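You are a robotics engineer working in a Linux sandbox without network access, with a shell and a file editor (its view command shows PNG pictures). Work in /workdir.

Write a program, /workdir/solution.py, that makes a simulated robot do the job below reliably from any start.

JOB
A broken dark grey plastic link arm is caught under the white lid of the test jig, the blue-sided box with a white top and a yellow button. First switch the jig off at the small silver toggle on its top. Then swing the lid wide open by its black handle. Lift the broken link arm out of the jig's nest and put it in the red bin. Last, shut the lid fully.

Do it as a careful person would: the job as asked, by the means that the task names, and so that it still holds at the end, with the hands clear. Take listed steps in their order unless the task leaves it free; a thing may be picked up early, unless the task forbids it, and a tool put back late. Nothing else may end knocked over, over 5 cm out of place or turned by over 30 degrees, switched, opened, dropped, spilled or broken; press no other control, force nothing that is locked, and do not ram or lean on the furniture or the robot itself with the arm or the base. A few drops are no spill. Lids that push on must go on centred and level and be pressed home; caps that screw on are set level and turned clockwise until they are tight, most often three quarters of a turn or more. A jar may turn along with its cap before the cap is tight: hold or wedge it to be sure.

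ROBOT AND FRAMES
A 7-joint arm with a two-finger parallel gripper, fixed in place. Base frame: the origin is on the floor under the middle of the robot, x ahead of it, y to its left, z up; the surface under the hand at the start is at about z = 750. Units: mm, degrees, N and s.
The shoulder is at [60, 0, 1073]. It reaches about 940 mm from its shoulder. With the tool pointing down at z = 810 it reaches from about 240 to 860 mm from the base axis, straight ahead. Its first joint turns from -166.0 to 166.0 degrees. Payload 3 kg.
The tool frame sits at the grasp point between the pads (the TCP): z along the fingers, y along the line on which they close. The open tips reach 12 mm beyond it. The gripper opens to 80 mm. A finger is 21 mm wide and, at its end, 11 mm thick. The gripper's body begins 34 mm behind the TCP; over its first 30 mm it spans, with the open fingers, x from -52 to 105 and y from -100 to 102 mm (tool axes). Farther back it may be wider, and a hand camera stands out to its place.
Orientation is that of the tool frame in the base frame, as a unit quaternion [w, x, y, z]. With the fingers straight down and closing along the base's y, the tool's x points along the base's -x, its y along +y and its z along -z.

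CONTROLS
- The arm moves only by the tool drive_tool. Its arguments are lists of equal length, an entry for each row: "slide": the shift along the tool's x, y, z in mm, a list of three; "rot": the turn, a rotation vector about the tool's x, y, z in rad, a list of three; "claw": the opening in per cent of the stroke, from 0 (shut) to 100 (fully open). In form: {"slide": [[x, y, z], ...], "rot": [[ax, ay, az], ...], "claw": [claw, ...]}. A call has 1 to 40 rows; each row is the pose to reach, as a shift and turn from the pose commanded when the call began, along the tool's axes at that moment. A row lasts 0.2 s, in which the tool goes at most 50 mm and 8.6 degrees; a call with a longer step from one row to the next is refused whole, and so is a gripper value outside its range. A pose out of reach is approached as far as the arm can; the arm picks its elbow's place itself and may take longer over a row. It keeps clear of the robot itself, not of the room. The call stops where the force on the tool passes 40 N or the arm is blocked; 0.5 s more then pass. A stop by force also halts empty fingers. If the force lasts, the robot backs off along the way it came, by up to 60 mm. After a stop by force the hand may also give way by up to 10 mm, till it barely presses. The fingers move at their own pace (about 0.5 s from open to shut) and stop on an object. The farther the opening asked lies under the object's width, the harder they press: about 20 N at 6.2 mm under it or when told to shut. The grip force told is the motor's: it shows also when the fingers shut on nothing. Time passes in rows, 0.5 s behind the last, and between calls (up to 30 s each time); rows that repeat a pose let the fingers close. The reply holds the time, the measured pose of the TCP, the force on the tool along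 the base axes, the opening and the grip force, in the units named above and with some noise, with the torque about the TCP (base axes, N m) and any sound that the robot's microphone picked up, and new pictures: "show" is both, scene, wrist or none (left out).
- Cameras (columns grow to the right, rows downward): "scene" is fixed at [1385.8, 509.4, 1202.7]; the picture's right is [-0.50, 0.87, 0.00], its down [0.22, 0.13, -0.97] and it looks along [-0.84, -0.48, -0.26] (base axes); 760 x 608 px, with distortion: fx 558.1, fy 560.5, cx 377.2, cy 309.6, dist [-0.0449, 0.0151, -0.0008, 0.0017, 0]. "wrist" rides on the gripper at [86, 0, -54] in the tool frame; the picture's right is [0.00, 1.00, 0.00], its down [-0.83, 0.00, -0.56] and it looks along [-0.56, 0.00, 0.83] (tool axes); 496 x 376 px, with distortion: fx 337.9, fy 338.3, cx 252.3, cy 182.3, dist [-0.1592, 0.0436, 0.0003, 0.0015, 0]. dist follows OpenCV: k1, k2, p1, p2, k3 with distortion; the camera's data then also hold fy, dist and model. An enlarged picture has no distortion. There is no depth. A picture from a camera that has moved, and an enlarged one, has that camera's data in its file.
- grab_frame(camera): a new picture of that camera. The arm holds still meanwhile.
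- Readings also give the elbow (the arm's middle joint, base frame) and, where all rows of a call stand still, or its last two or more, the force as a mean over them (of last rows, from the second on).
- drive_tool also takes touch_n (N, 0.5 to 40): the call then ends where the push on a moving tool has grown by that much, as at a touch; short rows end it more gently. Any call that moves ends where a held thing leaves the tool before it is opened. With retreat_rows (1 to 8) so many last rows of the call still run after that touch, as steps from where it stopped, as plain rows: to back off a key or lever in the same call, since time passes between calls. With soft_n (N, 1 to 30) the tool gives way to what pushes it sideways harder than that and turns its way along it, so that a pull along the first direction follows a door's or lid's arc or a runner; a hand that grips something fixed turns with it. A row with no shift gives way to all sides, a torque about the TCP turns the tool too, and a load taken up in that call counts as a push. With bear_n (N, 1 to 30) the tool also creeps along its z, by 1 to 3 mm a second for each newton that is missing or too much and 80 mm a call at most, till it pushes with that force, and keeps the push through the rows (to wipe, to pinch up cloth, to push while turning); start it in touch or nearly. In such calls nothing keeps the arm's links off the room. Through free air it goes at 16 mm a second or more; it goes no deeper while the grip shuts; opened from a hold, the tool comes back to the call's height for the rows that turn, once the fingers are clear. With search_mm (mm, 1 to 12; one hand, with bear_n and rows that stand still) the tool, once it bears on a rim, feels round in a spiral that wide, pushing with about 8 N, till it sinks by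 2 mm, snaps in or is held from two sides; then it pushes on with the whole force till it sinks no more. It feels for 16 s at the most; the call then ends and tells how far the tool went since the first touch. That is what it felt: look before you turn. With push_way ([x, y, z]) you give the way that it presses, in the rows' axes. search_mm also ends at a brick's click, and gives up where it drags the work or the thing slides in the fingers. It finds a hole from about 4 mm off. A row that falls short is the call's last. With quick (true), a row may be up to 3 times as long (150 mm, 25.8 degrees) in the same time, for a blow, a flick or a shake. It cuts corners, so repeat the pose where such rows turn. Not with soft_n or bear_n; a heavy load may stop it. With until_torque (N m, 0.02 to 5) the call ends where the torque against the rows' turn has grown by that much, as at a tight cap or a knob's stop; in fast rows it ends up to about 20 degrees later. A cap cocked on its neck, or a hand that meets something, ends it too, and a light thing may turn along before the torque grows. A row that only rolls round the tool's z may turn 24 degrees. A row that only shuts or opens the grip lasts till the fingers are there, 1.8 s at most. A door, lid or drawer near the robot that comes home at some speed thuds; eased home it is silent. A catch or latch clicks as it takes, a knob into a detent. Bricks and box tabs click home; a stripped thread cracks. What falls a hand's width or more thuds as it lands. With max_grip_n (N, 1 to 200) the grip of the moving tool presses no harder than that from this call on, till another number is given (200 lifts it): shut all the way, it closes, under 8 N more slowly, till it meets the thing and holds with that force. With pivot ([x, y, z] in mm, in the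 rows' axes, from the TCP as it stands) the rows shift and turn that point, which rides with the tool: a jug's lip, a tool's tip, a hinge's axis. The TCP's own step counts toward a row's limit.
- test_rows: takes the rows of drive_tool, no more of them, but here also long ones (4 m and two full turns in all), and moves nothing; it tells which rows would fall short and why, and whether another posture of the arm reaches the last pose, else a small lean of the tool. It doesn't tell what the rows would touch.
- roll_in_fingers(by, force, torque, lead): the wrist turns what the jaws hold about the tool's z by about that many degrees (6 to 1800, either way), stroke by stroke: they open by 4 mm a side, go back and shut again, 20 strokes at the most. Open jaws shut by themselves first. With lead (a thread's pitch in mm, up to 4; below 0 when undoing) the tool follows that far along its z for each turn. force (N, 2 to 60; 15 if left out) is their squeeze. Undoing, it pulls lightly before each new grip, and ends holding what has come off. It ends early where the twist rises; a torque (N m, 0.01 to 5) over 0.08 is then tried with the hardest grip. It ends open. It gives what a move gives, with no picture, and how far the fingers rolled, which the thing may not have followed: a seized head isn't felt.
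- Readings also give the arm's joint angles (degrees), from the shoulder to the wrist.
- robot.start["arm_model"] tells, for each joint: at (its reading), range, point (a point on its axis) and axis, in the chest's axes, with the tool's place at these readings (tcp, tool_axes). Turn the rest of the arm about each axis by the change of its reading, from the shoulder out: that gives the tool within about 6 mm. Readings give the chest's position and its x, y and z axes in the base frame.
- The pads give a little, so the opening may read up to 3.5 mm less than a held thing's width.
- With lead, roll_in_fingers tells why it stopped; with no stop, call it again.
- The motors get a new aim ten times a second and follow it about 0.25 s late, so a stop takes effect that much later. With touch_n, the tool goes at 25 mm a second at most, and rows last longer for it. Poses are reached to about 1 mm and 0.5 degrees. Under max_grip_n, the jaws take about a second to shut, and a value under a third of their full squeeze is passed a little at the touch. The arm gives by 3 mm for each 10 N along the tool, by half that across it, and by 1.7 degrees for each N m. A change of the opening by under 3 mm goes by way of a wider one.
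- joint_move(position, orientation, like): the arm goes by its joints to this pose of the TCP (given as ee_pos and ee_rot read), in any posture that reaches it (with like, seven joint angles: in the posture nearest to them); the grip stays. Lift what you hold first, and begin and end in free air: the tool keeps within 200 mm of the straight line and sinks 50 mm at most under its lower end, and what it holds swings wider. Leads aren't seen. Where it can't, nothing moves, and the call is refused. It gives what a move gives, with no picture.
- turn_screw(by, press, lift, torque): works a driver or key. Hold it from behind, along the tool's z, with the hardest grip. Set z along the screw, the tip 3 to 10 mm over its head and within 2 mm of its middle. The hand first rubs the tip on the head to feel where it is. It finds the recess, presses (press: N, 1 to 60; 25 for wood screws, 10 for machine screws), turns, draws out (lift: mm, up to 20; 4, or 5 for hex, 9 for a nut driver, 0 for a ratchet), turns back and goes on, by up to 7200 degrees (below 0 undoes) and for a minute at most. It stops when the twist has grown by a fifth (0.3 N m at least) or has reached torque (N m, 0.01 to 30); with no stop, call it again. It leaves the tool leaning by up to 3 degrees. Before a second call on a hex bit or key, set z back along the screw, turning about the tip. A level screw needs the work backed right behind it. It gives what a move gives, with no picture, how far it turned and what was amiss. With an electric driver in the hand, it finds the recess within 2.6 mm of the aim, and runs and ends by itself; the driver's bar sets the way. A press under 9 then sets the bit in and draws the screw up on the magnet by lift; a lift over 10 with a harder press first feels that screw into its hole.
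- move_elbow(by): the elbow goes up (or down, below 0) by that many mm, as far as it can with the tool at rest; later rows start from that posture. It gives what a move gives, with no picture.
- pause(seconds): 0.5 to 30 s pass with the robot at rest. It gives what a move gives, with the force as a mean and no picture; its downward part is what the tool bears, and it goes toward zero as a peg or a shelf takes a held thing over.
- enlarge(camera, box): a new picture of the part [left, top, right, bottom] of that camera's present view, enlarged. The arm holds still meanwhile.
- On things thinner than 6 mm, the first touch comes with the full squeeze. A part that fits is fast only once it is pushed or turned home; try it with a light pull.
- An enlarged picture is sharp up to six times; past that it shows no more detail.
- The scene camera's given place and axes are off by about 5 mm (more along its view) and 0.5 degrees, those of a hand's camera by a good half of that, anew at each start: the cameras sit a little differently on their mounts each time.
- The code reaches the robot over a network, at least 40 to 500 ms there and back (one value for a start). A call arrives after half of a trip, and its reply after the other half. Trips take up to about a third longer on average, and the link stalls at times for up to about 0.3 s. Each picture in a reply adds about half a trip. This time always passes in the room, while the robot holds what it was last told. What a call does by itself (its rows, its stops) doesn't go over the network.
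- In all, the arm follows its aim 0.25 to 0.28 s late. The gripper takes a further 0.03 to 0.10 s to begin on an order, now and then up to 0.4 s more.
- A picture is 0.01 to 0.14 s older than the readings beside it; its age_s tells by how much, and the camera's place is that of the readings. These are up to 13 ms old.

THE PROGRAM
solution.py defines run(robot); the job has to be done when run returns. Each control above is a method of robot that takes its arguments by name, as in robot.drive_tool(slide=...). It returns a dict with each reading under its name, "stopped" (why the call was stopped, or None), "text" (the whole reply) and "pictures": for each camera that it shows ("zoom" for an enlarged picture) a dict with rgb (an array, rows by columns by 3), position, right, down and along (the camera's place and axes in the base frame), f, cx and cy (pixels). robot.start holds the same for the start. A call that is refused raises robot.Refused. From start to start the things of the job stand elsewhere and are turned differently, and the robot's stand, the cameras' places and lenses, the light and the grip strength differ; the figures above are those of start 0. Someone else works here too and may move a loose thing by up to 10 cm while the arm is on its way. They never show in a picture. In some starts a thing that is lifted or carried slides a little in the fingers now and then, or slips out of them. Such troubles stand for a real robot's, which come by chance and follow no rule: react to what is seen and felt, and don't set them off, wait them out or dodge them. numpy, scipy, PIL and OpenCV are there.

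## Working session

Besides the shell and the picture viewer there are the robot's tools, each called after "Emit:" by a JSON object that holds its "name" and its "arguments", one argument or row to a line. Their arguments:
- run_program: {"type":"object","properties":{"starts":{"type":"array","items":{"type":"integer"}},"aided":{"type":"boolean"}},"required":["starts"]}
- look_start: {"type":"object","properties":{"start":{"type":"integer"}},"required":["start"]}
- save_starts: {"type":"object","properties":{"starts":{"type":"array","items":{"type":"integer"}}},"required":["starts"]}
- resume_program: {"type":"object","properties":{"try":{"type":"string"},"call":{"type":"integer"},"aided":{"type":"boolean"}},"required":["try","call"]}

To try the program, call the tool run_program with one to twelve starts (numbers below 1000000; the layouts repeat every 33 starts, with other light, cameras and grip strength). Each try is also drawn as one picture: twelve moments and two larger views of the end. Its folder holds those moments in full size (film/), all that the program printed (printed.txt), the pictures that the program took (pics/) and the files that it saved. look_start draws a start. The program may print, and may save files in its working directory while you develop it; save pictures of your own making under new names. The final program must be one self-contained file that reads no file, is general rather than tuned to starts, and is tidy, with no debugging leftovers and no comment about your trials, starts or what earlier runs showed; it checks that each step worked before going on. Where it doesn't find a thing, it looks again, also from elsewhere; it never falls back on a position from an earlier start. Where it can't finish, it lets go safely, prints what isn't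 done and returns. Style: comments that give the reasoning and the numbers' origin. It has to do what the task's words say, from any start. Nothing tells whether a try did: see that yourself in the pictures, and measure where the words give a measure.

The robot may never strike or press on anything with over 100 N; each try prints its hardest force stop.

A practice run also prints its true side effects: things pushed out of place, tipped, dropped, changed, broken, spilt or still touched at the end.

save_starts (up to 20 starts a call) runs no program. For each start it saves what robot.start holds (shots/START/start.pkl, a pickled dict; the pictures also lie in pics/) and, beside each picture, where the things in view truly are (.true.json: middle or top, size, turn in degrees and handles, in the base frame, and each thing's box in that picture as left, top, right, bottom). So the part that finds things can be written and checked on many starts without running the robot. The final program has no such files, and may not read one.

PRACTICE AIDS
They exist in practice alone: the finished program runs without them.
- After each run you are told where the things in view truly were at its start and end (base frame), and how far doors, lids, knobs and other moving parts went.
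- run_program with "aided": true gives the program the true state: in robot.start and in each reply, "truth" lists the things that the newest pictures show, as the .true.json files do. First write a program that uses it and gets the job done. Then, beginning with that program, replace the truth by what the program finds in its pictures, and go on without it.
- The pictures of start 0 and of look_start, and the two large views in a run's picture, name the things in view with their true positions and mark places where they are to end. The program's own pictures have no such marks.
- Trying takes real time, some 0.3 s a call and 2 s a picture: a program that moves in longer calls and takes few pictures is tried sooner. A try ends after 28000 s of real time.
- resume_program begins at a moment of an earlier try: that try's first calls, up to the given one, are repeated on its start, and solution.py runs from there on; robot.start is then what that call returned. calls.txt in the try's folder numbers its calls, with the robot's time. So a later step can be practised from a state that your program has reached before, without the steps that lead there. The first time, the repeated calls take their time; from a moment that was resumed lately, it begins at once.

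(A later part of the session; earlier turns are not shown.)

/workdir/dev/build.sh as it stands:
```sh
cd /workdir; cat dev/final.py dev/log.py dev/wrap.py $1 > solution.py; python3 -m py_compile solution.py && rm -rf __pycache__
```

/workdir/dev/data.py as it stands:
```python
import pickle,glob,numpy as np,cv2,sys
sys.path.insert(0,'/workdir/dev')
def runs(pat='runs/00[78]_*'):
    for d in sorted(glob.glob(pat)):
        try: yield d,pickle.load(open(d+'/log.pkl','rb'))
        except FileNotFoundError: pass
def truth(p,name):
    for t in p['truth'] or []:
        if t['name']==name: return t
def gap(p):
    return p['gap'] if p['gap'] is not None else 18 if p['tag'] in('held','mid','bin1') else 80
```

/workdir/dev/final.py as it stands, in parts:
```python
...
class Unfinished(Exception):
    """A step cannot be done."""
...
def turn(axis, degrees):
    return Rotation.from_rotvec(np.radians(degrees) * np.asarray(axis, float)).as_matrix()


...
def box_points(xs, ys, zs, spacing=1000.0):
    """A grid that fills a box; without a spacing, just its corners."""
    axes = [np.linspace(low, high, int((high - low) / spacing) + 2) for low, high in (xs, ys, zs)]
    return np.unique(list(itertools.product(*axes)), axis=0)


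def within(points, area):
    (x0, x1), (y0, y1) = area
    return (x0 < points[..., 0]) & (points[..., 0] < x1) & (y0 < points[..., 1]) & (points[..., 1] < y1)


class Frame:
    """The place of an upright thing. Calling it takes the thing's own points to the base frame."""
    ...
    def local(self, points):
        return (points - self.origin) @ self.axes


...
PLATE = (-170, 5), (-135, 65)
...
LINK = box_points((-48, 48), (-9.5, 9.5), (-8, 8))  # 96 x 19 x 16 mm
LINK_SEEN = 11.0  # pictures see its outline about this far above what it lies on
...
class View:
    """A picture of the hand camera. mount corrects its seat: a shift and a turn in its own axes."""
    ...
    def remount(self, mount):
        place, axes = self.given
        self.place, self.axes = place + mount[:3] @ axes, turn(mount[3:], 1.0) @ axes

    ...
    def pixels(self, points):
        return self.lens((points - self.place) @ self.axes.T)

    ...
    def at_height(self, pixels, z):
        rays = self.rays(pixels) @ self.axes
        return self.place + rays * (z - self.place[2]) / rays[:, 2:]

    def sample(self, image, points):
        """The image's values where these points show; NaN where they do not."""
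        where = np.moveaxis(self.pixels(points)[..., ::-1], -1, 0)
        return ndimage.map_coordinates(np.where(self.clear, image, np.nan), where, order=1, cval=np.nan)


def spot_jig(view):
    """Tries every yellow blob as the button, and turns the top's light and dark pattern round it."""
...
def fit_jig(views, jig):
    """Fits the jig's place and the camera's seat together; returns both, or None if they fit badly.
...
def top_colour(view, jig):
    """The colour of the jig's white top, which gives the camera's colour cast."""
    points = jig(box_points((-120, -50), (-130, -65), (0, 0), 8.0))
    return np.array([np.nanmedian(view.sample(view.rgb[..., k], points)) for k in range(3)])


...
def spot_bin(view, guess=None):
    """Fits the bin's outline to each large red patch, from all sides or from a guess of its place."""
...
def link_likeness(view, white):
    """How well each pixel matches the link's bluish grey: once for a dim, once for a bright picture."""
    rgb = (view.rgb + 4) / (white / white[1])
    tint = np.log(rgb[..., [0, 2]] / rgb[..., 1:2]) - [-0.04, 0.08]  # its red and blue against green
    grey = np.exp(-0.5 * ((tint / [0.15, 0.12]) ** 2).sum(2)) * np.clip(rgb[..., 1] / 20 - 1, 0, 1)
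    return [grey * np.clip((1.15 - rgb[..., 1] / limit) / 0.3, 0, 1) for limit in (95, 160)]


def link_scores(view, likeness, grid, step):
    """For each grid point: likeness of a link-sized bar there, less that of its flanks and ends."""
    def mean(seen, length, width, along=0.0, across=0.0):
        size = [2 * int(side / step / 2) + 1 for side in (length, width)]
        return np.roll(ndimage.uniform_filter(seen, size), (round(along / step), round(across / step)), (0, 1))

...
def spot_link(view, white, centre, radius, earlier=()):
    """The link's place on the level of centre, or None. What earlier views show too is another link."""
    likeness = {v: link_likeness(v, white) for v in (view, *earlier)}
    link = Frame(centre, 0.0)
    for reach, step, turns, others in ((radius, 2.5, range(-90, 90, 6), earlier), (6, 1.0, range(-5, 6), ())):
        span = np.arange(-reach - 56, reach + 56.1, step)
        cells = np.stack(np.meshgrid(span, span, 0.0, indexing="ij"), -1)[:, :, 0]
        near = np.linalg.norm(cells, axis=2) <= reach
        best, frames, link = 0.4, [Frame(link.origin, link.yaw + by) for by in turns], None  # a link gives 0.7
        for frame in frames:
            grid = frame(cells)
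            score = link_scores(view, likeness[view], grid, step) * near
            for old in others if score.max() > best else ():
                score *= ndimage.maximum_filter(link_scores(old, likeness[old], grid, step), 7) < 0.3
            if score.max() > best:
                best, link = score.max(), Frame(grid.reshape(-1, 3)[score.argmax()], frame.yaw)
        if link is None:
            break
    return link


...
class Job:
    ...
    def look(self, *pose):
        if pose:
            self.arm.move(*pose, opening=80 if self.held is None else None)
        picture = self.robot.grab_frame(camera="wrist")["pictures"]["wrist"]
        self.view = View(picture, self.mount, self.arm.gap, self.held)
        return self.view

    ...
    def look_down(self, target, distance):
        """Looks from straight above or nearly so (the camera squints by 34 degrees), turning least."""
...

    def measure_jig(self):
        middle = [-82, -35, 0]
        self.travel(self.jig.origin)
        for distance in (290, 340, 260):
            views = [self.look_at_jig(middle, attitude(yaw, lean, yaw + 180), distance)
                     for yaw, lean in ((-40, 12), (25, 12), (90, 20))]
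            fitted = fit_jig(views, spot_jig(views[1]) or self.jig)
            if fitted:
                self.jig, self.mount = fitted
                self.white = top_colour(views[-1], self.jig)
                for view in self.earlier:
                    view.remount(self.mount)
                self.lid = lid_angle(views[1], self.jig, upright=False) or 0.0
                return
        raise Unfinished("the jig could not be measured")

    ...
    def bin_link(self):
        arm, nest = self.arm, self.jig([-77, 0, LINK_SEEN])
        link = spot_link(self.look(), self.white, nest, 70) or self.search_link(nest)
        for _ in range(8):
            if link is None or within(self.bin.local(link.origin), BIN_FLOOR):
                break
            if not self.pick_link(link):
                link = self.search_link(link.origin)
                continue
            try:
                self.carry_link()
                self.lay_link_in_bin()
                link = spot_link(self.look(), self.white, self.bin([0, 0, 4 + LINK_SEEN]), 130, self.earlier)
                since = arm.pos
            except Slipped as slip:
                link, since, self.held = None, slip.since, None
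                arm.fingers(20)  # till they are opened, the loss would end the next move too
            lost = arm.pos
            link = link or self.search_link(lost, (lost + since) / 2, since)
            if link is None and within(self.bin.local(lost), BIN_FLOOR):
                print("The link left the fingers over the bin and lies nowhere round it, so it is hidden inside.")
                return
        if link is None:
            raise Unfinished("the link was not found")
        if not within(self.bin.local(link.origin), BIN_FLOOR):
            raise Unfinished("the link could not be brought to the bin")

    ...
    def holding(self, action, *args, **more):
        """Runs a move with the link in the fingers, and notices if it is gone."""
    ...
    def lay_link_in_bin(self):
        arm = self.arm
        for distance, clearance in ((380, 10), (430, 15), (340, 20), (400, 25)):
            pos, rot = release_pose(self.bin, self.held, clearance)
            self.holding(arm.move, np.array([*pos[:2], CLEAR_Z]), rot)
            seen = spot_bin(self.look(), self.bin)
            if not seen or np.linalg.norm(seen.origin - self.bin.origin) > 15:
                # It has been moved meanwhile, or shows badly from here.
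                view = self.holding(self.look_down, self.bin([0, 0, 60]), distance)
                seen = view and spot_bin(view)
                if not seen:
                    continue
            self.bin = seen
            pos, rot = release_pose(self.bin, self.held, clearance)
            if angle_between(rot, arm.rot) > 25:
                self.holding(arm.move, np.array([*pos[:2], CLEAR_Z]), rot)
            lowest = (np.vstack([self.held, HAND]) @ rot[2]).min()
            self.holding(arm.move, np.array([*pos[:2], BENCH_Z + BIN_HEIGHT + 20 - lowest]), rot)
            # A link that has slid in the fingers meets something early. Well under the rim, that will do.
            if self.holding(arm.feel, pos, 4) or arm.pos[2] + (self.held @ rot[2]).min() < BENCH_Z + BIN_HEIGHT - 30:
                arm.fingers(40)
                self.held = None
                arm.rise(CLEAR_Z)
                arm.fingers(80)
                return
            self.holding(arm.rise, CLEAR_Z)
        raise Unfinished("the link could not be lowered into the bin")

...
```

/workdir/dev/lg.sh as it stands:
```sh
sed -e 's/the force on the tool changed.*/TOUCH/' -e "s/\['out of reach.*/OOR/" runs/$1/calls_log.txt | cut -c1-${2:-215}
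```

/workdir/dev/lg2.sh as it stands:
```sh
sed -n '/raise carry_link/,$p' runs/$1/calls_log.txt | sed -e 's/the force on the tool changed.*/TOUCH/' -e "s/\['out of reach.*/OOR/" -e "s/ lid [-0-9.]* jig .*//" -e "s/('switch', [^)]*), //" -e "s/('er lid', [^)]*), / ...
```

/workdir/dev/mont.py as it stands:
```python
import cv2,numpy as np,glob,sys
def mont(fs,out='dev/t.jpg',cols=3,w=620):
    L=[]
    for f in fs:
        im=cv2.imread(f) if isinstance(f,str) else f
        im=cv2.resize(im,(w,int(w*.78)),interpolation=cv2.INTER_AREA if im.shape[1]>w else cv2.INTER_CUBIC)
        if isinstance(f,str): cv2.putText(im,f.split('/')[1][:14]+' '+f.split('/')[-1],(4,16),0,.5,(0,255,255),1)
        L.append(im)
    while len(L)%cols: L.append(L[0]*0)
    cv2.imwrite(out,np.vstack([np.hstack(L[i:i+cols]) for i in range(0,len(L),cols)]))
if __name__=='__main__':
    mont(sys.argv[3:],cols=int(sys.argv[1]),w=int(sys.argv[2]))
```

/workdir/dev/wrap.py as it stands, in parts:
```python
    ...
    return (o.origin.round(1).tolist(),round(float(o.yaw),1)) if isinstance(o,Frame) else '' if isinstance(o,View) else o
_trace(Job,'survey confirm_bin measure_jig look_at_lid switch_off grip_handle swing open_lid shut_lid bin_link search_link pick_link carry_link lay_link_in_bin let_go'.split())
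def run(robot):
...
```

View /workdir/dev/t.jpg

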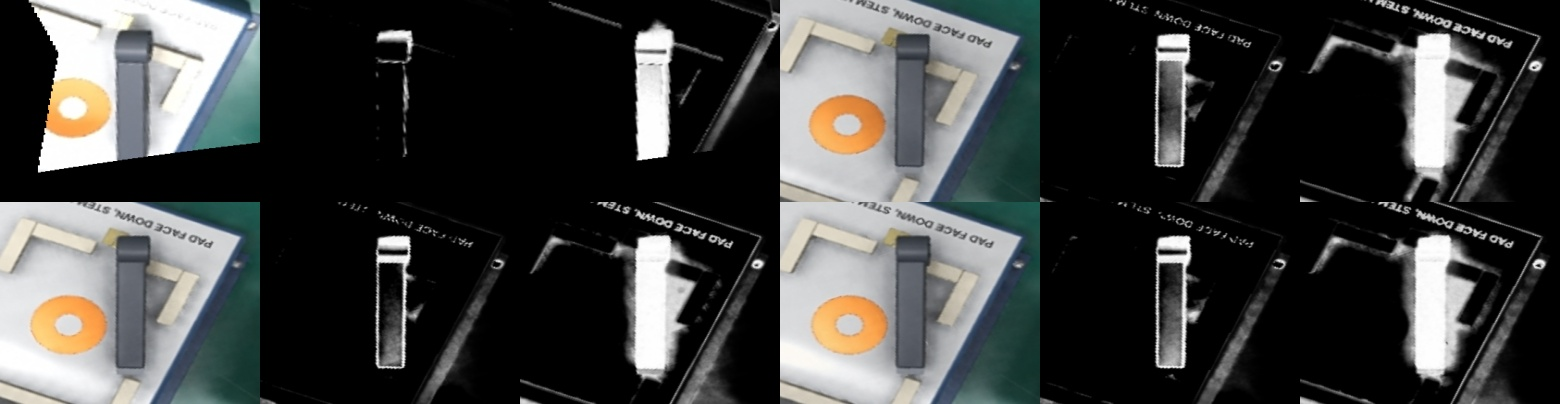

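```bash
cd /workdir && cat > dev/cache.py <<'E'
import sys,pickle,glob,os,numpy as np,cv2
sys.path.insert(0,'/workdir/dev')
from final import *
from data import truth
def load(d):
    L=pickle.load(open(d+'/log.pkl','rb')); P=L['pics']
    V=[View(p['pic'],np.zeros(6),p['gap'],None) for p in P]
    f=d+'/fit.pkl'
    if not os.path.exists(f):
        mj=[v for v,p in zip(V,P) if p['tag']=='measure_jig']
        jig,mount=fit_jig(mj[-3:],spot_jig(mj[-2])); white=top_colour(mj[-1],jig)
        pickle.dump((jig.origin,jig.yaw,mount,white),open(f,'wb'))
    o,yaw,mount,white=pickle.load(open(f,'rb')); jig=Frame(o,yaw)
    for v in V: v.remount(mount)
    early=[v for v,p in zip(V,P) if p['tag'] in('survey','confirm_bin')]
    return P,V,jig,white,early
E
cat > dev/t_lim.py <<'E'
from cache import *
np.set_printoptions(precision=2,suppress=True,linewidth=200)
LIM=(60,75,95,120,150,185)
def like(view,white,limits):
    rgb = (view.rgb + 4) / (white / white[1])
    tint = np.log(rgb[..., [0, 2]] / rgb[..., 1:2]) - [-0.04, 0.08]
    grey = np.exp(-0.5 * ((tint / [0.15, 0.12]) ** 2).sum(2)) * np.clip(rgb[..., 1] / 20 - 1, 0, 1)
    return [grey * np.clip((1.15 - rgb[..., 1] / limit) / 0.3, 0, 1) for limit in limits]
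for d in sorted(glob.glob(sys.argv[1])):
    P,V,jig,white,early=load(d)
    for i,(v,p) in enumerate(zip(V,P)):
        t=truth(p,'broken link arm')
        if p['tag'] in('search_link','bin_link') and t:
            c=np.array(t['centre'],float)+[0,0,3]
            span=np.arange(-70,70.1,2.); cells=np.stack(np.meshgrid(span,span,0.0,indexing='ij'),-1)[:,:,0]; g=Frame(c,t['yaw'])(cells); near=np.linalg.norm(cells,axis=2)<=10
            vis=np.isfinite(v.sample(v.white,Frame(c,t['yaw'])(box_points((-45,45),(-8,8),(0,0),4)))).mean()
            if vis<.9: continue
            s=np.array([(link_scores(v,[l],g,2.)*near).max() for l in like(v,white,LIM+(160,))])
            col=np.nanmedian(v.sample(v.rgb[...,1],Frame(c,t['yaw'])(box_points((-30,30),(-4,4),(4,4),2))))
            print(d[5:],i,p['tag'][:3],t['centre'],int(col),s[:-1],'old %.2f new %.2f'%(max(s[2],s[6]),s[:-1].max()))
E
time python3 dev/t_lim.py 'runs/01[1-5]_*' > /tmp/lim.txt; wc -l /tmp/lim.txt; awk '$(NF-2)<0.6' /tmp/lim.txt
```

```text
144 /tmp/lim.txt
011_start9 9 bin [593.0, -470.0, 793.0] 91 [0.05 0.1  0.49 0.84 0.6  0.32] old 0.49 new 0.84
012_start14 11 sea [589.0, -469.0, 797.0] 81 [0.17 0.4  0.57 0.54 0.34 0.21] old 0.57 new 0.57
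012_start17 11 sea [594.0, -471.0, 793.0] 91 [0.02 0.08 0.48 0.82 0.54 0.32] old 0.48 new 0.82
013_start18 9 bin [593.0, -420.0, 793.0] 89 [0.06 0.12 0.52 0.89 0.66 0.32] old 0.53 new 0.89
013_start22 12 sea [677.0, 240.0, 759.0] 61 [0.28 0.62 0.55 0.5  0.5  0.5 ] old 0.55 new 0.62
013_start22 20 sea [677.0, 240.0, 759.0] 77 [0.12 0.33 0.59 0.6  0.58 0.58] old 0.59 new 0.60
013_start23 9 bin [593.0, -470.0, 793.0] 87 [0.06 0.12 0.56 0.76 0.51 0.25] old 0.56 new 0.76
014_start23 9 bin [593.0, -470.0, 793.0] 87 [0.06 0.1  0.57 0.78 0.5  0.24] old 0.57 new 0.78
014_start24 9 bin [593.0, -520.0, 793.0] 92 [0.05 0.1  0.47 0.84 0.65 0.34] old 0.52 new 0.84
014_start26 12 sea [580.0, -403.0, 797.0] 104 [0.   0.02 0.14 0.69 0.7  0.34] old 0.59 new 0.70
014_start26 13 sea [580.0, -403.0, 797.0] 98 [0.01 0.04 0.29 0.71 0.52 0.19] old 0.41 new 0.71
014_start26 14 sea [588.0, -414.0, 797.0] 105 [0.02 0.04 0.22 0.72 0.59 0.29] old 0.47 new 0.72
014_start26 15 sea [588.0, -414.0, 797.0] 104 [0.01 0.03 0.23 0.71 0.56 0.25] old 0.45 new 0.71
014_start28 9 bin [593.0, -470.0, 793.0] 87 [0.06 0.11 0.55 0.8  0.52 0.28] old 0.55 new 0.80
014_start29 9 bin [593.0, -470.0, 793.0] 87 [0.06 0.1  0.48 0.72 0.54 0.26] old 0.48 new 0.72
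015_start27 11 sea [569.0, -347.0, 799.0] 96 [0.05 0.13 0.42 0.66 0.45 0.12] old 0.42 new 0.66
015_start27 12 sea [569.0, -347.0, 799.0] 99 [0.03 0.1  0.33 0.7  0.55 0.19] old 0.47 new 0.70
015_start27 13 sea [569.0, -347.0, 799.0] 100 [0.02 0.09 0.3  0.73 0.57 0.28] old 0.45 new 0.73
015_start27 14 sea [569.0, -347.0, 799.0] 102 [0.03 0.13 0.32 0.68 0.5  0.21] old 0.43 new 0.68
015_start27 16 sea [569.0, -347.0, 799.0] 141 [0.14 0.43 0.55 0.57 0.22 0.21] old 0.55 new 0.57
015_start27 17 sea [569.0, -347.0, 799.0] 99 [0.03 0.13 0.36 0.69 0.53 0.17] old 0.45 new 0.69
015_start27 18 sea [569.0, -347.0, 799.0] 97 [0.07 0.17 0.39 0.65 0.42 0.13] old 0.39 new 0.65
real	0m35.475s
user	0m33.577s
sys	0m1.943s
```

```bash
cd /workdir && python3 - <<'E'
s=open('dev/final.py').read()
s=s.replace('''    """How well each pixel matches the link's bluish grey: once for a dim, once for a bright picture."""''','''    """How well each pixel matches the link's bluish grey, under several limits of brightness: the
    exposure varies, and one of the limits will part the link from its paler grey shadow."""''')
s=s.replace("for limit in (95, 160)]","for limit in (75, 95, 120, 155)]")
open('dev/final.py','w').write(s)
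E
cat > dev/t_fp.py <<'E'
from cache import *
import time
np.set_printoptions(precision=0,suppress=True,linewidth=200)
for d in sorted(glob.glob(sys.argv[1])):
    P,V,jig,white,early=load(d); out=[]
    for i,(v,p) in enumerate(zip(V,P)):
        t=truth(p,'broken link arm')
        if p['tag'] in('search_link',):
            target=v.at_height(v.middle,761)[0]
            for raised in (0,1):
                l=spot_link(v,white,target+raised*35*Z,260,early)
                on=l and within(jig.local(l.origin),PLATE)
                if l and (on or not raised):
                    e=np.linalg.norm((l.origin-t['centre'])[:2]) if t else 999
                    out.append(f'{i}:ok' if e<25 else f'{i}:FALSE{l.origin}{l.yaw:.0f} r{raised} true{t and t["centre"]}')
                    break
            else: out.append(f'{i}:-' if not t else f'{i}:miss{t["centre"]}')
    print(d[5:],' '.join(out),flush=True)
E
(python3 dev/t_fp.py 'runs/01[23]_*' > /tmp/fp1.txt & python3 dev/t_fp.py 'runs/01[45]_*' > /tmp/fp2.txt; wait); cat /tmp/fp1.txt /tmp/fp2.txt
```

```text
012_start14 10:ok 11:ok
012_start15 10:ok 11:ok
012_start16 10:ok 11:ok 13:ok 14:ok
012_start17 10:ok 11:ok 13:ok 14:ok
013_start18 10:ok 11:ok
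013_start19 10:ok 11:ok
013_start20 10:miss[397.0, -360.0, 758.0] 11:ok 12:ok
013_start21 10:miss[380.0, -349.0, 759.0] 11:ok 12:ok 14:ok 15:ok
013_start22 10:miss[677.0, 240.0, 759.0] 11:ok 12:ok 13:ok 14:ok 15:ok 16:ok 17:ok 18:ok 19:ok 20:ok 21:ok 22:ok 23:ok 24:ok 25:ok 26:ok
013_start23 10:ok 11:ok 12:ok 13:ok
014_start19 10:miss[377.0, -266.0, 759.0] 11:ok 12:ok 13:ok 14:ok 15:ok
014_start23 10:miss[367.0, -460.0, 759.0] 11:miss[367.0, -460.0, 759.0] 12:miss[367.0, -460.0, 759.0] 13:FALSE[837. -26. 761.]16 r0 true[367.0, -460.0, 759.0] 14:miss[367.0, -460.0, 759.0] 15:FALSE[822. -22. 761.]14 r0 true[367.0, -460.0, 759.0] 16:miss[367.0, -460.0, 759.0] 17:FALSE[824. -23. 761.]18 r0 true[367.0, -460.0, 759.0] 18:miss[367.0, -460.0, 759.0] 19:miss[367.0, -460.0, 759.0] 20:miss[367.0, -460.0, 759.0] 21:FALSE[822. -25. 761.]19 r0 true[367.0, -460.0, 759.0] 22:miss[367.0, -460.0, 759.0] 23:FALSE[822. -27. 761.]21 r0 true[367.0, -460.0, 759.0] 24:miss[367.0, -460.0, 759.0] 25:miss[367.0, -460.0, 759.0] 26:miss[367.0, -460.0, 759.0] 27:miss[367.0, -460.0, 759.0]
014_start24 10:miss[386.0, -318.0, 759.0] 11:ok 12:ok 13:ok 14:ok
014_start25 10:ok 11:ok
014_start26 10:ok 11:ok 12:ok 13:ok 14:ok 15:ok
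014_start27 10:ok 11:ok
014_start28 10:ok 11:ok 12:ok 13:ok
014_start29 10:ok 11:ok
015_start22 10:ok 11:ok 12:- 13:- 14:ok 15:ok
015_start23 10:ok 11:ok
015_start25 10:ok 11:ok
015_start26 10:ok 11:ok 12:ok 13:ok
015_start27 10:ok 11:ok 12:ok 13:ok 14:ok 15:miss[569.0, -347.0, 799.0] 16:ok 17:ok 18:ok 19:miss[569.0, -347.0, 799.0]
015_start30 10:ok 11:ok
015_start31 10:miss[536.0, 217.0, 770.0] 11:ok 12:ok
015_start32 10:ok 11:ok
```

```bash
cd /workdir && cat > /tmp/v.py <<'E'
import sys; sys.path.insert(0,'/workdir/dev')
from cache import *
from mont import mont
P,V,jig,white,early=load('runs/014_start23'); ims=[]
for i in (12,13,15,21):
    v=V[i]; im=v.rgb.astype(np.uint8)[...,::-1].copy()
    l=spot_link(v,white,v.at_height(v.middle,761)[0],260,early)
    if l:
        for q in v.pixels(l(LINK*[1,1,0])): cv2.circle(im,tuple(int(a) for a in q),2,(0,0,255),-1)
        span=np.arange(-70,70.1,2.); cells=np.stack(np.meshgrid(span,span,0.0,indexing='ij'),-1)[:,:,0]; near=np.linalg.norm(cells,axis=2)<=3
        print(i,[(link_scores(v,[k],l(cells),2.)*near).max().round(2) for k in link_likeness(v,white)])
    ims.append(im)
P,V,jig,white,early=load('runs/015_start31')
ims+=[V[i].rgb.astype(np.uint8)[...,::-1].copy() for i in (11,12)]
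mont(ims,cols=3,w=496)
E
python3 /tmp/v.py; sh dev/lg2.sh 015_start31 200 | head -40
```

```text
13 [np.float64(0.23), np.float64(0.41), np.float64(0.45), np.float64(0.45)]
15 [np.float64(0.22), np.float64(0.4), np.float64(0.45), np.float64(0.45)]
21 [np.float64(0.24), np.float64(0.43), np.float64(0.47), np.float64(0.46)]
```

View /workdir/dev/t.jpg

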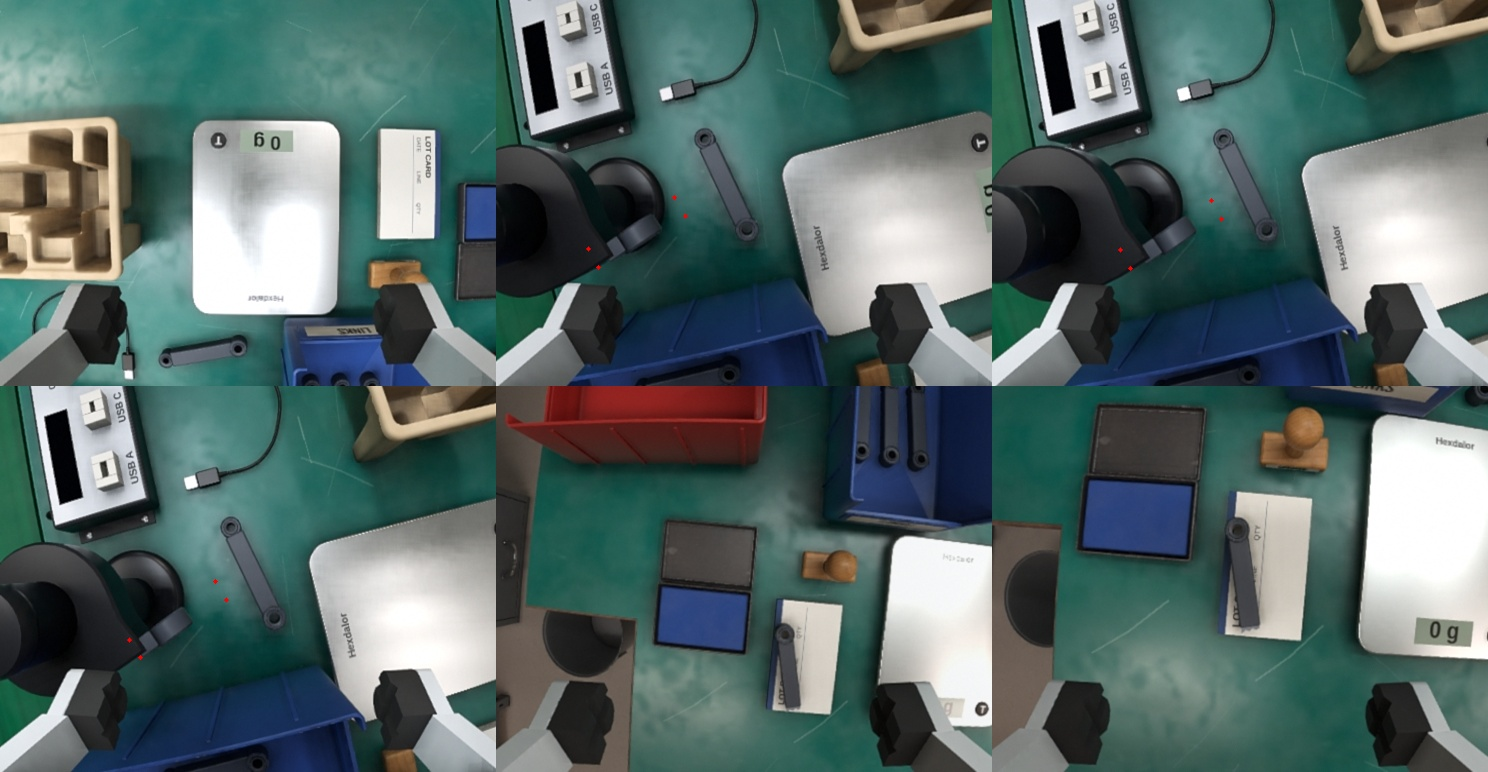

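```bash
cd /workdir && awk '{print $NF}' /tmp/lim.txt | sort -n | awk '{a[NR]=$1} END{print a[1],a[2],a[3],a[4],a[5],a[10],a[int(NR/2)],a[NR]}'; sort -k$(head -1 /tmp/lim.txt | awk '{print NF}') -n /tmp/lim.txt | awk '$NF<0.66' | head -20; sh dev/lg.sh 015_start31 200 | sed -n '/pick_link/,$p' | head -60
```

```text
0.57 0.57 0.60 0.60 0.61 0.63 0.80 0.96
013_start22 12 sea [677.0, 240.0, 759.0] 61 [0.28 0.62 0.55 0.5  0.5  0.5 ] old 0.55 new 0.62
012_start14 11 sea [589.0, -469.0, 797.0] 81 [0.17 0.4  0.57 0.54 0.34 0.21] old 0.57 new 0.57
015_start27 16 sea [569.0, -347.0, 799.0] 141 [0.14 0.43 0.55 0.57 0.22 0.21] old 0.55 new 0.57
013_start22 20 sea [677.0, 240.0, 759.0] 77 [0.12 0.33 0.59 0.6  0.58 0.58] old 0.59 new 0.60
013_start22 24 sea [677.0, 240.0, 759.0] 79 [0.14 0.27 0.6  0.58 0.57 0.57] old 0.60 new 0.60
013_start22 16 sea [677.0, 240.0, 759.0] 73 [0.12 0.4  0.61 0.59 0.58 0.58] old 0.61 new 0.61
013_start22 25 sea [677.0, 240.0, 759.0] 80 [0.12 0.22 0.61 0.6  0.56 0.56] old 0.61 new 0.61
012_start15 13 bin [883.0, 289.0, 763.0] 50 [0.45 0.62 0.63 0.63 0.63 0.63] old 0.63 new 0.63
013_start22 11 sea [677.0, 240.0, 759.0] 75 [0.07 0.39 0.63 0.36 0.27 0.27] old 0.63 new 0.63
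013_start22 14 sea [677.0, 240.0, 759.0] 70 [0.14 0.46 0.63 0.58 0.58 0.58] old 0.63 new 0.63
013_start22 22 sea [677.0, 240.0, 759.0] 71 [0.16 0.47 0.63 0.6  0.59 0.59] old 0.63 new 0.63
013_start22 26 sea [677.0, 240.0, 759.0] 72 [0.12 0.43 0.63 0.59 0.58 0.58] old 0.63 new 0.63
013_start22 21 sea [677.0, 240.0, 759.0] 73 [0.12 0.38 0.64 0.57 0.56 0.56] old 0.64 new 0.64
013_start22 15 sea [677.0, 240.0, 759.0] 79 [0.13 0.27 0.65 0.6  0.57 0.57] old 0.65 new 0.65
013_start22 17 sea [677.0, 240.0, 759.0] 75 [0.12 0.34 0.65 0.58 0.56 0.56] old 0.65 new 0.65
015_start27 18 sea [569.0, -347.0, 799.0] 97 [0.07 0.17 0.39 0.65 0.42 0.13] old 0.39 new 0.65
70.0 pick_link 27  [559.7, -471.1, 939.5] F [0.7, 0.6, 0.6] gap 39.3 0.0 j [-57, 26, 13, 110, 35, 27, -74]  
77.9 pick_link 35 {'touch_n': 4} [559.2, -470.9, 802.6] F [0.0, -0.1, 0.7] gap 39.3 0.0 j [-60, 43, 18, 106, 40, 15, -85]  
79.1 pick_link 2 {'max_grip_n': 200} [559.2, -470.9, 802.7] F [0.4, 0.1, 1.0] gap 18.2 30.2 j [-60, 43, 18, 106, 40, 15, -85]  
  # pick_link -> True lid 103.0 jig ([670.1, -476.7, 785.3], -0.2) bin ([826.8, 384.9, 750.0], 184.1)
81.0 carry_link 7  [559.1, -470.9, 863.0] F [0.3, 0.3, -0.3] gap 18.1 30.8 j [-59, 35, 16, 109, 38, 20, -80]  
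83.2 carry_link 8  [384.0, -476.0, 921.5] F [0.0, -0.4, -0.6] gap 18.1 30.1 j [-48, 16, -8, 121, 3, 43, -58]  
87.4 carry_link 18  [399.8, 10.4, 921.6] F [0.3, 0.2, -0.5] gap 18.1 30.6 j [-17, -22, 21, 166, 14, 36, -9]  
95.3 carry_link 37  [417.3, 179.4, 984.9] F [0.3, -0.3, -0.5] gap 18.1 30.0 j [23, -18, 4, 152, 1, 46, -151]  
  # carry_link -> None lid 103.0 jig ([670.1, -476.7, 785.3], -0.2) bin ([826.8, 384.9, 750.0], 184.1)
99.5 lay_link_in_bin 17  [849.1, 365.9, 984.1] F [-0.4, 0.2, 0.1] gap 0.1 22.9 j [25, 58, 4, 51, -24, 48, -173]  ['heard: thud']
  # raise lay_link_in_bin Slipped('the link has slipped')
100.6 bin_link 2  [849.1, 365.8, 984.4] F [-0.4, 0.4, 0.2] gap 20.1 0.1 j [25, 58, 4, 51, -24, 48, -173]  
101.6 search_link 2  [849.1, 365.8, 984.5] F [-0.8, 0.5, 0.4] gap 20.1 0.0 j [25, 58, 4, 51, -24, 48, -173]  
103.7 search_link 8  [808.9, 363.4, 1058.6] F [0.3, 0.2, -0.4] gap 80.0 0.1 j [27, 40, 1, 74, -21, 36, -144]  
  picture 10 search_link wrist [('switch', -22.0, '', ''), ('er lid', 102.6, '', ''), ('nk arm', [536.0, 217.0, 770.0], -167.0, 0), ('ct bin', [824.0, 391.0, 812.0], -176.0, 0)]
109.5 search_link 9  [592.7, 269.7, 1059.1] F [0.6, -0.3, 0.7] gap 80.0 0.1 j [28, -1, -2, 132, -35, 20, -129]  
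  picture 11 search_link wrist [('switch', -22.0, '', ''), ('er lid', 102.6, '', ''), ('nk arm', [536.0, 217.0, 770.0], -167.0, 0), ('ct bin', [824.0, 391.0, 812.0], -176.0, 0)]
113.6 search_link 6  [494.7, 214.8, 979.1] F [-0.7, -0.7, 0.7] gap 80.0 0.1 j [22, -8, -1, 151, -66, 10, -101]  
  picture 12 search_link wrist [('switch', -22.0, '', ''), ('er lid', 102.6, '', ''), ('nk arm', [536.0, 217.0, 770.0], -167.0, 0), ('ct bin', [824.0, 391.0, 812.0], -176.0, 0)]
  # search_link -> ([537.4, 216.9, 761.0], 13.0) lid 103.0 jig ([670.1, -476.7, 785.3], -0.2) bin ([826.8, 384.9, 750.0], 184.1)
122.2 pick_link 35  [510.4, 210.7, 940.6] F [-0.4, 0.3, -0.2] gap 50.8 0.1 j [26, -1, -1, 147, 10, 20, -22]  
131.2 pick_link 40 {'touch_n': 4} [510.6, 210.0, 776.0] F [-0.1, 0.1, 0.4] gap 50.8 0.1 j [18, 27, 11, 142, 28, -4, -40] stopped in row 40: TOUCH
132.3 pick_link 2  [510.9, 210.2, 778.0] F [0.0, -0.2, 0.8] gap 50.8 0.0 j [18, 27, 11, 143, 28, -4, -40]  
133.5 pick_link 2 {'max_grip_n': 200} [510.9, 210.2, 778.0] F [0.2, 0.6, -0.3] gap 18.4 30.2 j [18, 27, 11, 143, 28, -4, -40]  
  # pick_link -> True lid 103.0 jig ([670.1, -476.7, 785.3], -0.2) bin ([826.8, 384.9, 750.0], 184.1)
135.4 carry_link 7  [509.6, 210.9, 837.7] F [0.8, 0.7, -0.3] gap 18.4 30.2 j [25, 15, 3, 146, 25, 4, -35]  
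137.2 carry_link 6  [509.9, 210.3, 919.8] F [-0.2, 0.2, -0.1] gap 18.4 30.0 j [30, 2, -4, 147, 12, 16, -24]  
144.2 carry_link 32  [503.6, 223.3, 984.9] F [0.2, -0.2, -0.8] gap 18.4 30.3 j [30, -2, -4, 135, 0, 47, -150]  
  # carry_link -> None lid 103.0 jig ([670.1, -476.7, 785.3], -0.2) bin ([826.8, 384.9, 750.0], 184.1)
147.8 lay_link_in_bin 14  [848.9, 365.9, 986.0] F [-0.7, -0.4, -0.4] gap 18.4 29.8 j [30, 57, -6, 52, -15, 46, -176]  
  picture 13 lay_link_in_bin wrist [('switch', -22.0, '', ''), ('er lid', 102.6, '', ''), ('nk arm', [837.0, 352.0, 962.0], 42.0, 44), ('ct bin', [824.0, 391.0, 812.0], -176.0, 0)]
148.9 lay_link_in_bin 2  [848.5, 369.8, 957.6] F [0.0, -0.7, 0.0] gap 18.4 30.2 j [30, 59, -5, 52, -15, 44, -175]  
154.7 lay_link_in_bin 29 {'touch_n': 4} [846.2, 370.9, 859.5] F [-0.2, 0.6, 0.1] gap 18.4 29.7 j [31, 68, -8, 50, -14, 37, -173] stopped in row 25: TOUCH
156.1 lay_link_in_bin 2  [846.3, 370.9, 859.6] F [0.1, -0.1, 0.0] gap 40.3 0.1 j [31, 68, -8, 50, -14, 37, -173]  
158.2 lay_link_in_bin 8  [846.1, 371.1, 986.0] F [0.3, 0.3, -0.8] gap 40.3 0.0 j [30, 57, -5, 51, -15, 46, -176]  
159.4 lay_link_in_bin 2  [846.1, 371.1, 985.9] F [0.0, 0.8, 0.2] gap 80.2 0.1 j [30, 57, -5, 51, -15, 46, -176]  
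  # lay_link_in_bin -> None lid 103.0 jig ([670.1, -476.7, 785.3], -0.2) bin ([825.5, 389.7, 750.0], 183.3)
  picture 14 bin_link wrist [('switch', -22.0, '', ''), ('er lid', 102.6, '', ''), ('nk arm', [859.0, 361.0, 763.0], 78.0, 90), ('ct bin', [822.0, 392.0, 813.0], -175.0, 0)]
  # bin_link -> None lid 103.0 jig ([670.1, -476.7, 785.3], -0.2) bin ([825.5, 389.7, 750.0], 183.3)
166.8 shut_lid 29  [519.6, -139.3, 1060.0] F [0.8, 0.6, 0.8] gap 80.2 0.0 j [11, -12, -27, 132, -6, 58, -115]  
167.7 shut_lid 0 {'by': 150} [519.6, -139.2, 1059.9] F [0.6, 0.6, 1.4] gap 80.2 0.1 j [11, -12, -27, 132, -6, 58, -115]  OOR
170.6 look_at_lid 12  [630.2, -441.0, 1007.1] F [0.4, -1.1, 0.2] gap 80.2 0.0 j [-6, 31, -33, 96, -6, 44, -119]  
  picture 15 look_at_lid wrist [('switch', -22.0, '', ''), ('er lid', 102.6, '', ''), ('nk arm', [859.0, 361.0, 763.0], 78.0, 90), ('ct bin', [822.0, 392.0, 813.0], -175.0, 0)]
  # look_at_lid ->  lid 103.0 jig ([670.1, -476.7, 785.3], -0.2) bin ([825.5, 389.7, 750.0], 183.3)
172.5 grip_handle 6  [737.0, -448.3, 941.2] F [-0.5, -0.5, -1.0] gap 20.5 0.1 j [-15, 68, -30, 40, -6, 74, -119]  
175.3 grip_handle 12 {'touch_n': 4} [727.9, -465.5, 911.3] F [0.2, -0.4, 2.4] gap 20.5 0.3 j [-16, 69, -30, 42, -6, 70, -119] stopped in row 11: TOUCH
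177.2 grip_handle 2 {'max_grip_n': 10} [727.9, -464.3, 911.0] F [1.2, 1.1, 2.4] gap 7.6 23.1 j [-16, 69, -30, 42, -6, 71, -119]  
178.2 grip_handle 2  [727.8, -465.0, 909.8] F [-0.1, -0.3, 0.3] gap 11.7 0.3 j [-16, 70, -30, 41, -6, 71, -119]  
179.3 grip_handle 3 {'touch_n': 4} [727.2, -469.3, 903.2] F [-1.0, -0.5, 0.1] gap 11.7 0.1 j [-17, 71, -30, 39, -6, 71, -119]  
180.7 grip_handle 2  [727.1, -469.2, 903.5] F [1.3, 0.2, 1.0] gap 8.1 21.0 j [-17, 71, -30, 39, -6, 71, -119]  
  # grip_handle -> 0.15690070762940359 lid 103.0 jig ([670.1, -476.7, 785.3], -0.2) bin ([825.5, 389.7, 750.0], 183.3)
189.3 swing 40 {'touch_n': 20} [563.8, -469.4, 844.3] F [-1.9, 0.2, 0.9] gap 8.0 20.9 j [-17, 40, -26, 105, -1, 26, -125]  
  # swing -> True lid 4.1 jig ([670.1, -476.7, 785.3], -0.2) bin ([825.5, 389.7, 750.0], 183.3)
192.3 swing 19 {'touch_n': 6} [561.0, -469.6, 836.0] F [-0.3, -1.0, 0.6] gap 8.0 21.1 j [-18, 41, -25, 106, 0, 24, -126] stopped in row 12: TOUCH
  # swing -> False lid -0.3 jig ([670.1, -476.7, 785.3], -0.2) bin ([825.5, 389.7, 750.0], 183.3)
193.5 shut_lid 2  [561.5, -468.8, 835.7] F [-0.9, 0.3, 0.1] gap 21.5 0.0 j [-18, 41, -25, 106, 0, 24, -125]  
195.3 shut_lid 6  [560.1, -452.6, 882.6] F [0.2, 0.7, 0.2] gap 21.5 0.1 j [-15, 34, -27, 109, -3, 28, -124]  
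200.5 look_at_lid 23  [510.7, -510.6, 970.8] F [-0.3, 0.1, -0.2] gap 80.1 0.0 j [-19, 34, -36, 93, 22, 61, -61]  
  picture 16 look_at_lid wrist [('switch', -22.0, '', ''), ('er lid', -0.0, '', ''), ('nk arm', [859.0, 361.0, 763.0], 78.0, 90), ('ct bin', [822.0, 392.0, 813.0], -175.0, 0)]
  # look_at_lid ->  lid 0.0 jig ([670.1, -476.7, 785.3], -0.2) bin ([825.5, 389.7, 750.0], 183.3)
```

```bash
cd /workdir && python3 - <<'E'
s=open('dev/final.py').read()
def rep(a,b):
    global s
    assert s.count(a)==1,a
    s=s.replace(a,b)
rep('''        best, frames, link = 0.4, [Frame(link.origin, link.yaw + by) for by in turns], None  # a link gives 0.7
''','''        frames = [Frame(link.origin, link.yaw + by) for by in turns]
        best, link = 0.5, None  # a link scores 0.6 to 0.9, grey things of other shapes 0.45 at most
''')
rep('''    def measure_jig(self):
''','''    def measure_bin(self):
        """The bin is loose, so it is measured anew from over it; from higher up if it seems to have moved."""
        near = spot_bin(self.look(), self.bin)
        if near and np.linalg.norm(near.origin - self.bin.origin) < 15:
            self.bin = near
            return
        for distance in (380, 430, 340):
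            view = self.look_down(self.bin([0, 0, 60]), distance)
            seen = view and spot_bin(view)
            if seen:
                self.bin = seen
                return
        raise Unfinished("the red bin is no longer found")

    def measure_jig(self):
''')
rep('''        for distance, clearance in ((380, 10), (430, 15), (340, 20), (400, 25)):
''','''        for clearance in (10, 15, 20, 25):
''')
rep('''            seen = spot_bin(self.look(), self.bin)
            if not seen or np.linalg.norm(seen.origin - self.bin.origin) > 15:
                # It has been moved meanwhile, or shows badly from here.
                view = self.holding(self.look_down, self.bin([0, 0, 60]), distance)
                seen = view and spot_bin(view)
                if not seen:
                    continue
            self.bin = seen
''','''            self.holding(self.measure_bin)
''')
rep('''                link = spot_link(self.look(), self.white, self.bin([0, 0, 4 + LINK_SEEN]), 130, self.earlier)
''','''                self.measure_bin()
                link = spot_link(self.view, self.white, self.bin([0, 0, 4 + LINK_SEEN]), 130, self.earlier)
''')
open('dev/final.py','w').write(s)
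w=open('dev/wrap.py').read().replace("confirm_bin measure_jig","confirm_bin measure_bin measure_jig")
open('dev/wrap.py','w').write(w)
E
cat > dev/t_after.py <<'E'
from cache import *
np.set_printoptions(precision=1,suppress=True,linewidth=200)
for d in sorted(glob.glob(sys.argv[1])):
    P,V,jig,white,early=load(d); out=[]
    for i,(v,p) in enumerate(zip(V,P)):
        if p['tag']=='bin_link' and P[i-1]['tag']=='lay_link_in_bin':
            T=truth(p,'reject bin'); t=truth(p,'broken link arm')
            g=Frame([T['centre'][0]+4,T['centre'][1]-4,750],T['yaw']+1)
            b=spot_bin(v,g); l=spot_link(v,white,g([0,0,15]),130,early)
            print(d[5:],i,b and ((b.origin-T['centre'])[:2],round(b.yaw-T['yaw'],1)),'link',l and t and (l.origin-t['centre'])[:2],t and g.local(np.array(t['centre'])),t and t['tilt'])
E
python3 dev/t_after.py 'runs/01[1-5]_*'
```

```text
011_start10 11 (array([0. , 3.7]), np.float64(0.0)) link [-1.4  3.3] [ -7.6 -31.9  12. ] 0
011_start11 11 (array([1.3, 1.2]), np.float64(-0.5)) link [0.1 1.6] [13.8 64.5 12. ] 0
011_start13 11 (array([ 1.8, -1.4]), np.float64(-0.5)) link [-0.4 -0.5] [ 21.7 -18.7  12. ] 0
011_start6 11 (array([1.6, 1.2]), np.float64(-0.1)) link [-0.9  0.7] [  1.3 -33.   12. ] 0
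011_start7 11 (array([0.4, 1.9]), np.float64(0.4)) link [-2.4  1.1] [  3.8 -64.   12. ] 0
011_start9 11 (array([ 1.7, -1. ]), np.float64(-0.7)) link [ 1.5 -2.9] [-7.5 29.5 13. ] 90
012_start15 13 (array([-1.9, -1.5]), np.float64(0.3)) link [-2.5 -3.3] [21.  33.8 13. ] 90
013_start18 13 (array([2.8, 2.8]), np.float64(0.2)) link [1.3 1.9] [ -4.2 -53.3  12. ] 180
013_start20 14 (array([ 2.7, -0.1]), np.float64(0.2)) link [-1.9  1.9] [ 9.3 71.8 12. ] 180
014_start19 17 (array([1.9, 1. ]), np.float64(-0.6)) link [-0.4  2.4] [ 7.5 35.2 12. ] 180
014_start24 16 (array([-0.4, -0.9]), np.float64(0.3)) link [-1.2 -2.4] [-9.9 16.7 12. ] 180
014_start28 15 (array([ 0.4, -1. ]), np.float64(-0.5)) link [-0.4 -0.1] [  7.7 -69.7  12. ] 180
014_start29 13 (array([1.5, 4.1]), np.float64(-0.1)) link [1.9 2. ] [ -7.8 -44.9  13. ] 90
015_start22 17 (array([-1.1, -0.6]), np.float64(0.3)) link [-2.4 -0. ] [-0.1 14.2 12. ] 0
015_start23 13 (array([ 2.3, -1.2]), np.float64(0.3)) link [ 0.7 -0.3] [ 17.5 -27.1  12. ] 0
015_start25 13 (array([-1.8,  0.8]), np.float64(-0.1)) link [-3.1 -1. ] [ -1.  -76.5  12. ] 180
015_start26 15 (array([-0.5, -1.6]), np.float64(0.2)) link [-4.  -0.5] [-1.6 33.  13. ] 90
015_start30 13 (array([ 2. , -1.9]), np.float64(0.2)) link [ 1.4 -0.5] [ 19.2 -13.4  12. ] 0
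015_start31 14 (array([ 1. , -0.8]), np.float64(-0.4)) link [ 1.3 -1.8] [-30.   30.3  13. ] 90
015_start32 14 (array([2.5, 0.4]), np.float64(0.4)) link [-1.2  2.4] [ 1.7 27.2 13. ] 90
```

```bash
cd /workdir && cat > dev/moved.py <<'E'


# ---- development: the remembered bin is 100 mm off, as if it had been moved
_sv=Job.survey
def _s(self):
    _sv(self)
    seed=int(self.robot.start['pictures']['wrist']['rgb'].astype(np.int64).sum()); a=seed%360
    self.bin=Frame(self.bin.origin+turn(Z,a)@[100,0,0],self.bin.yaw+(seed%41-20)); print('bin offset toward',a,seed%41-20)
Job.survey=_s
E
sh dev/build.sh dev/moved.py
```

```text
(no output)
```

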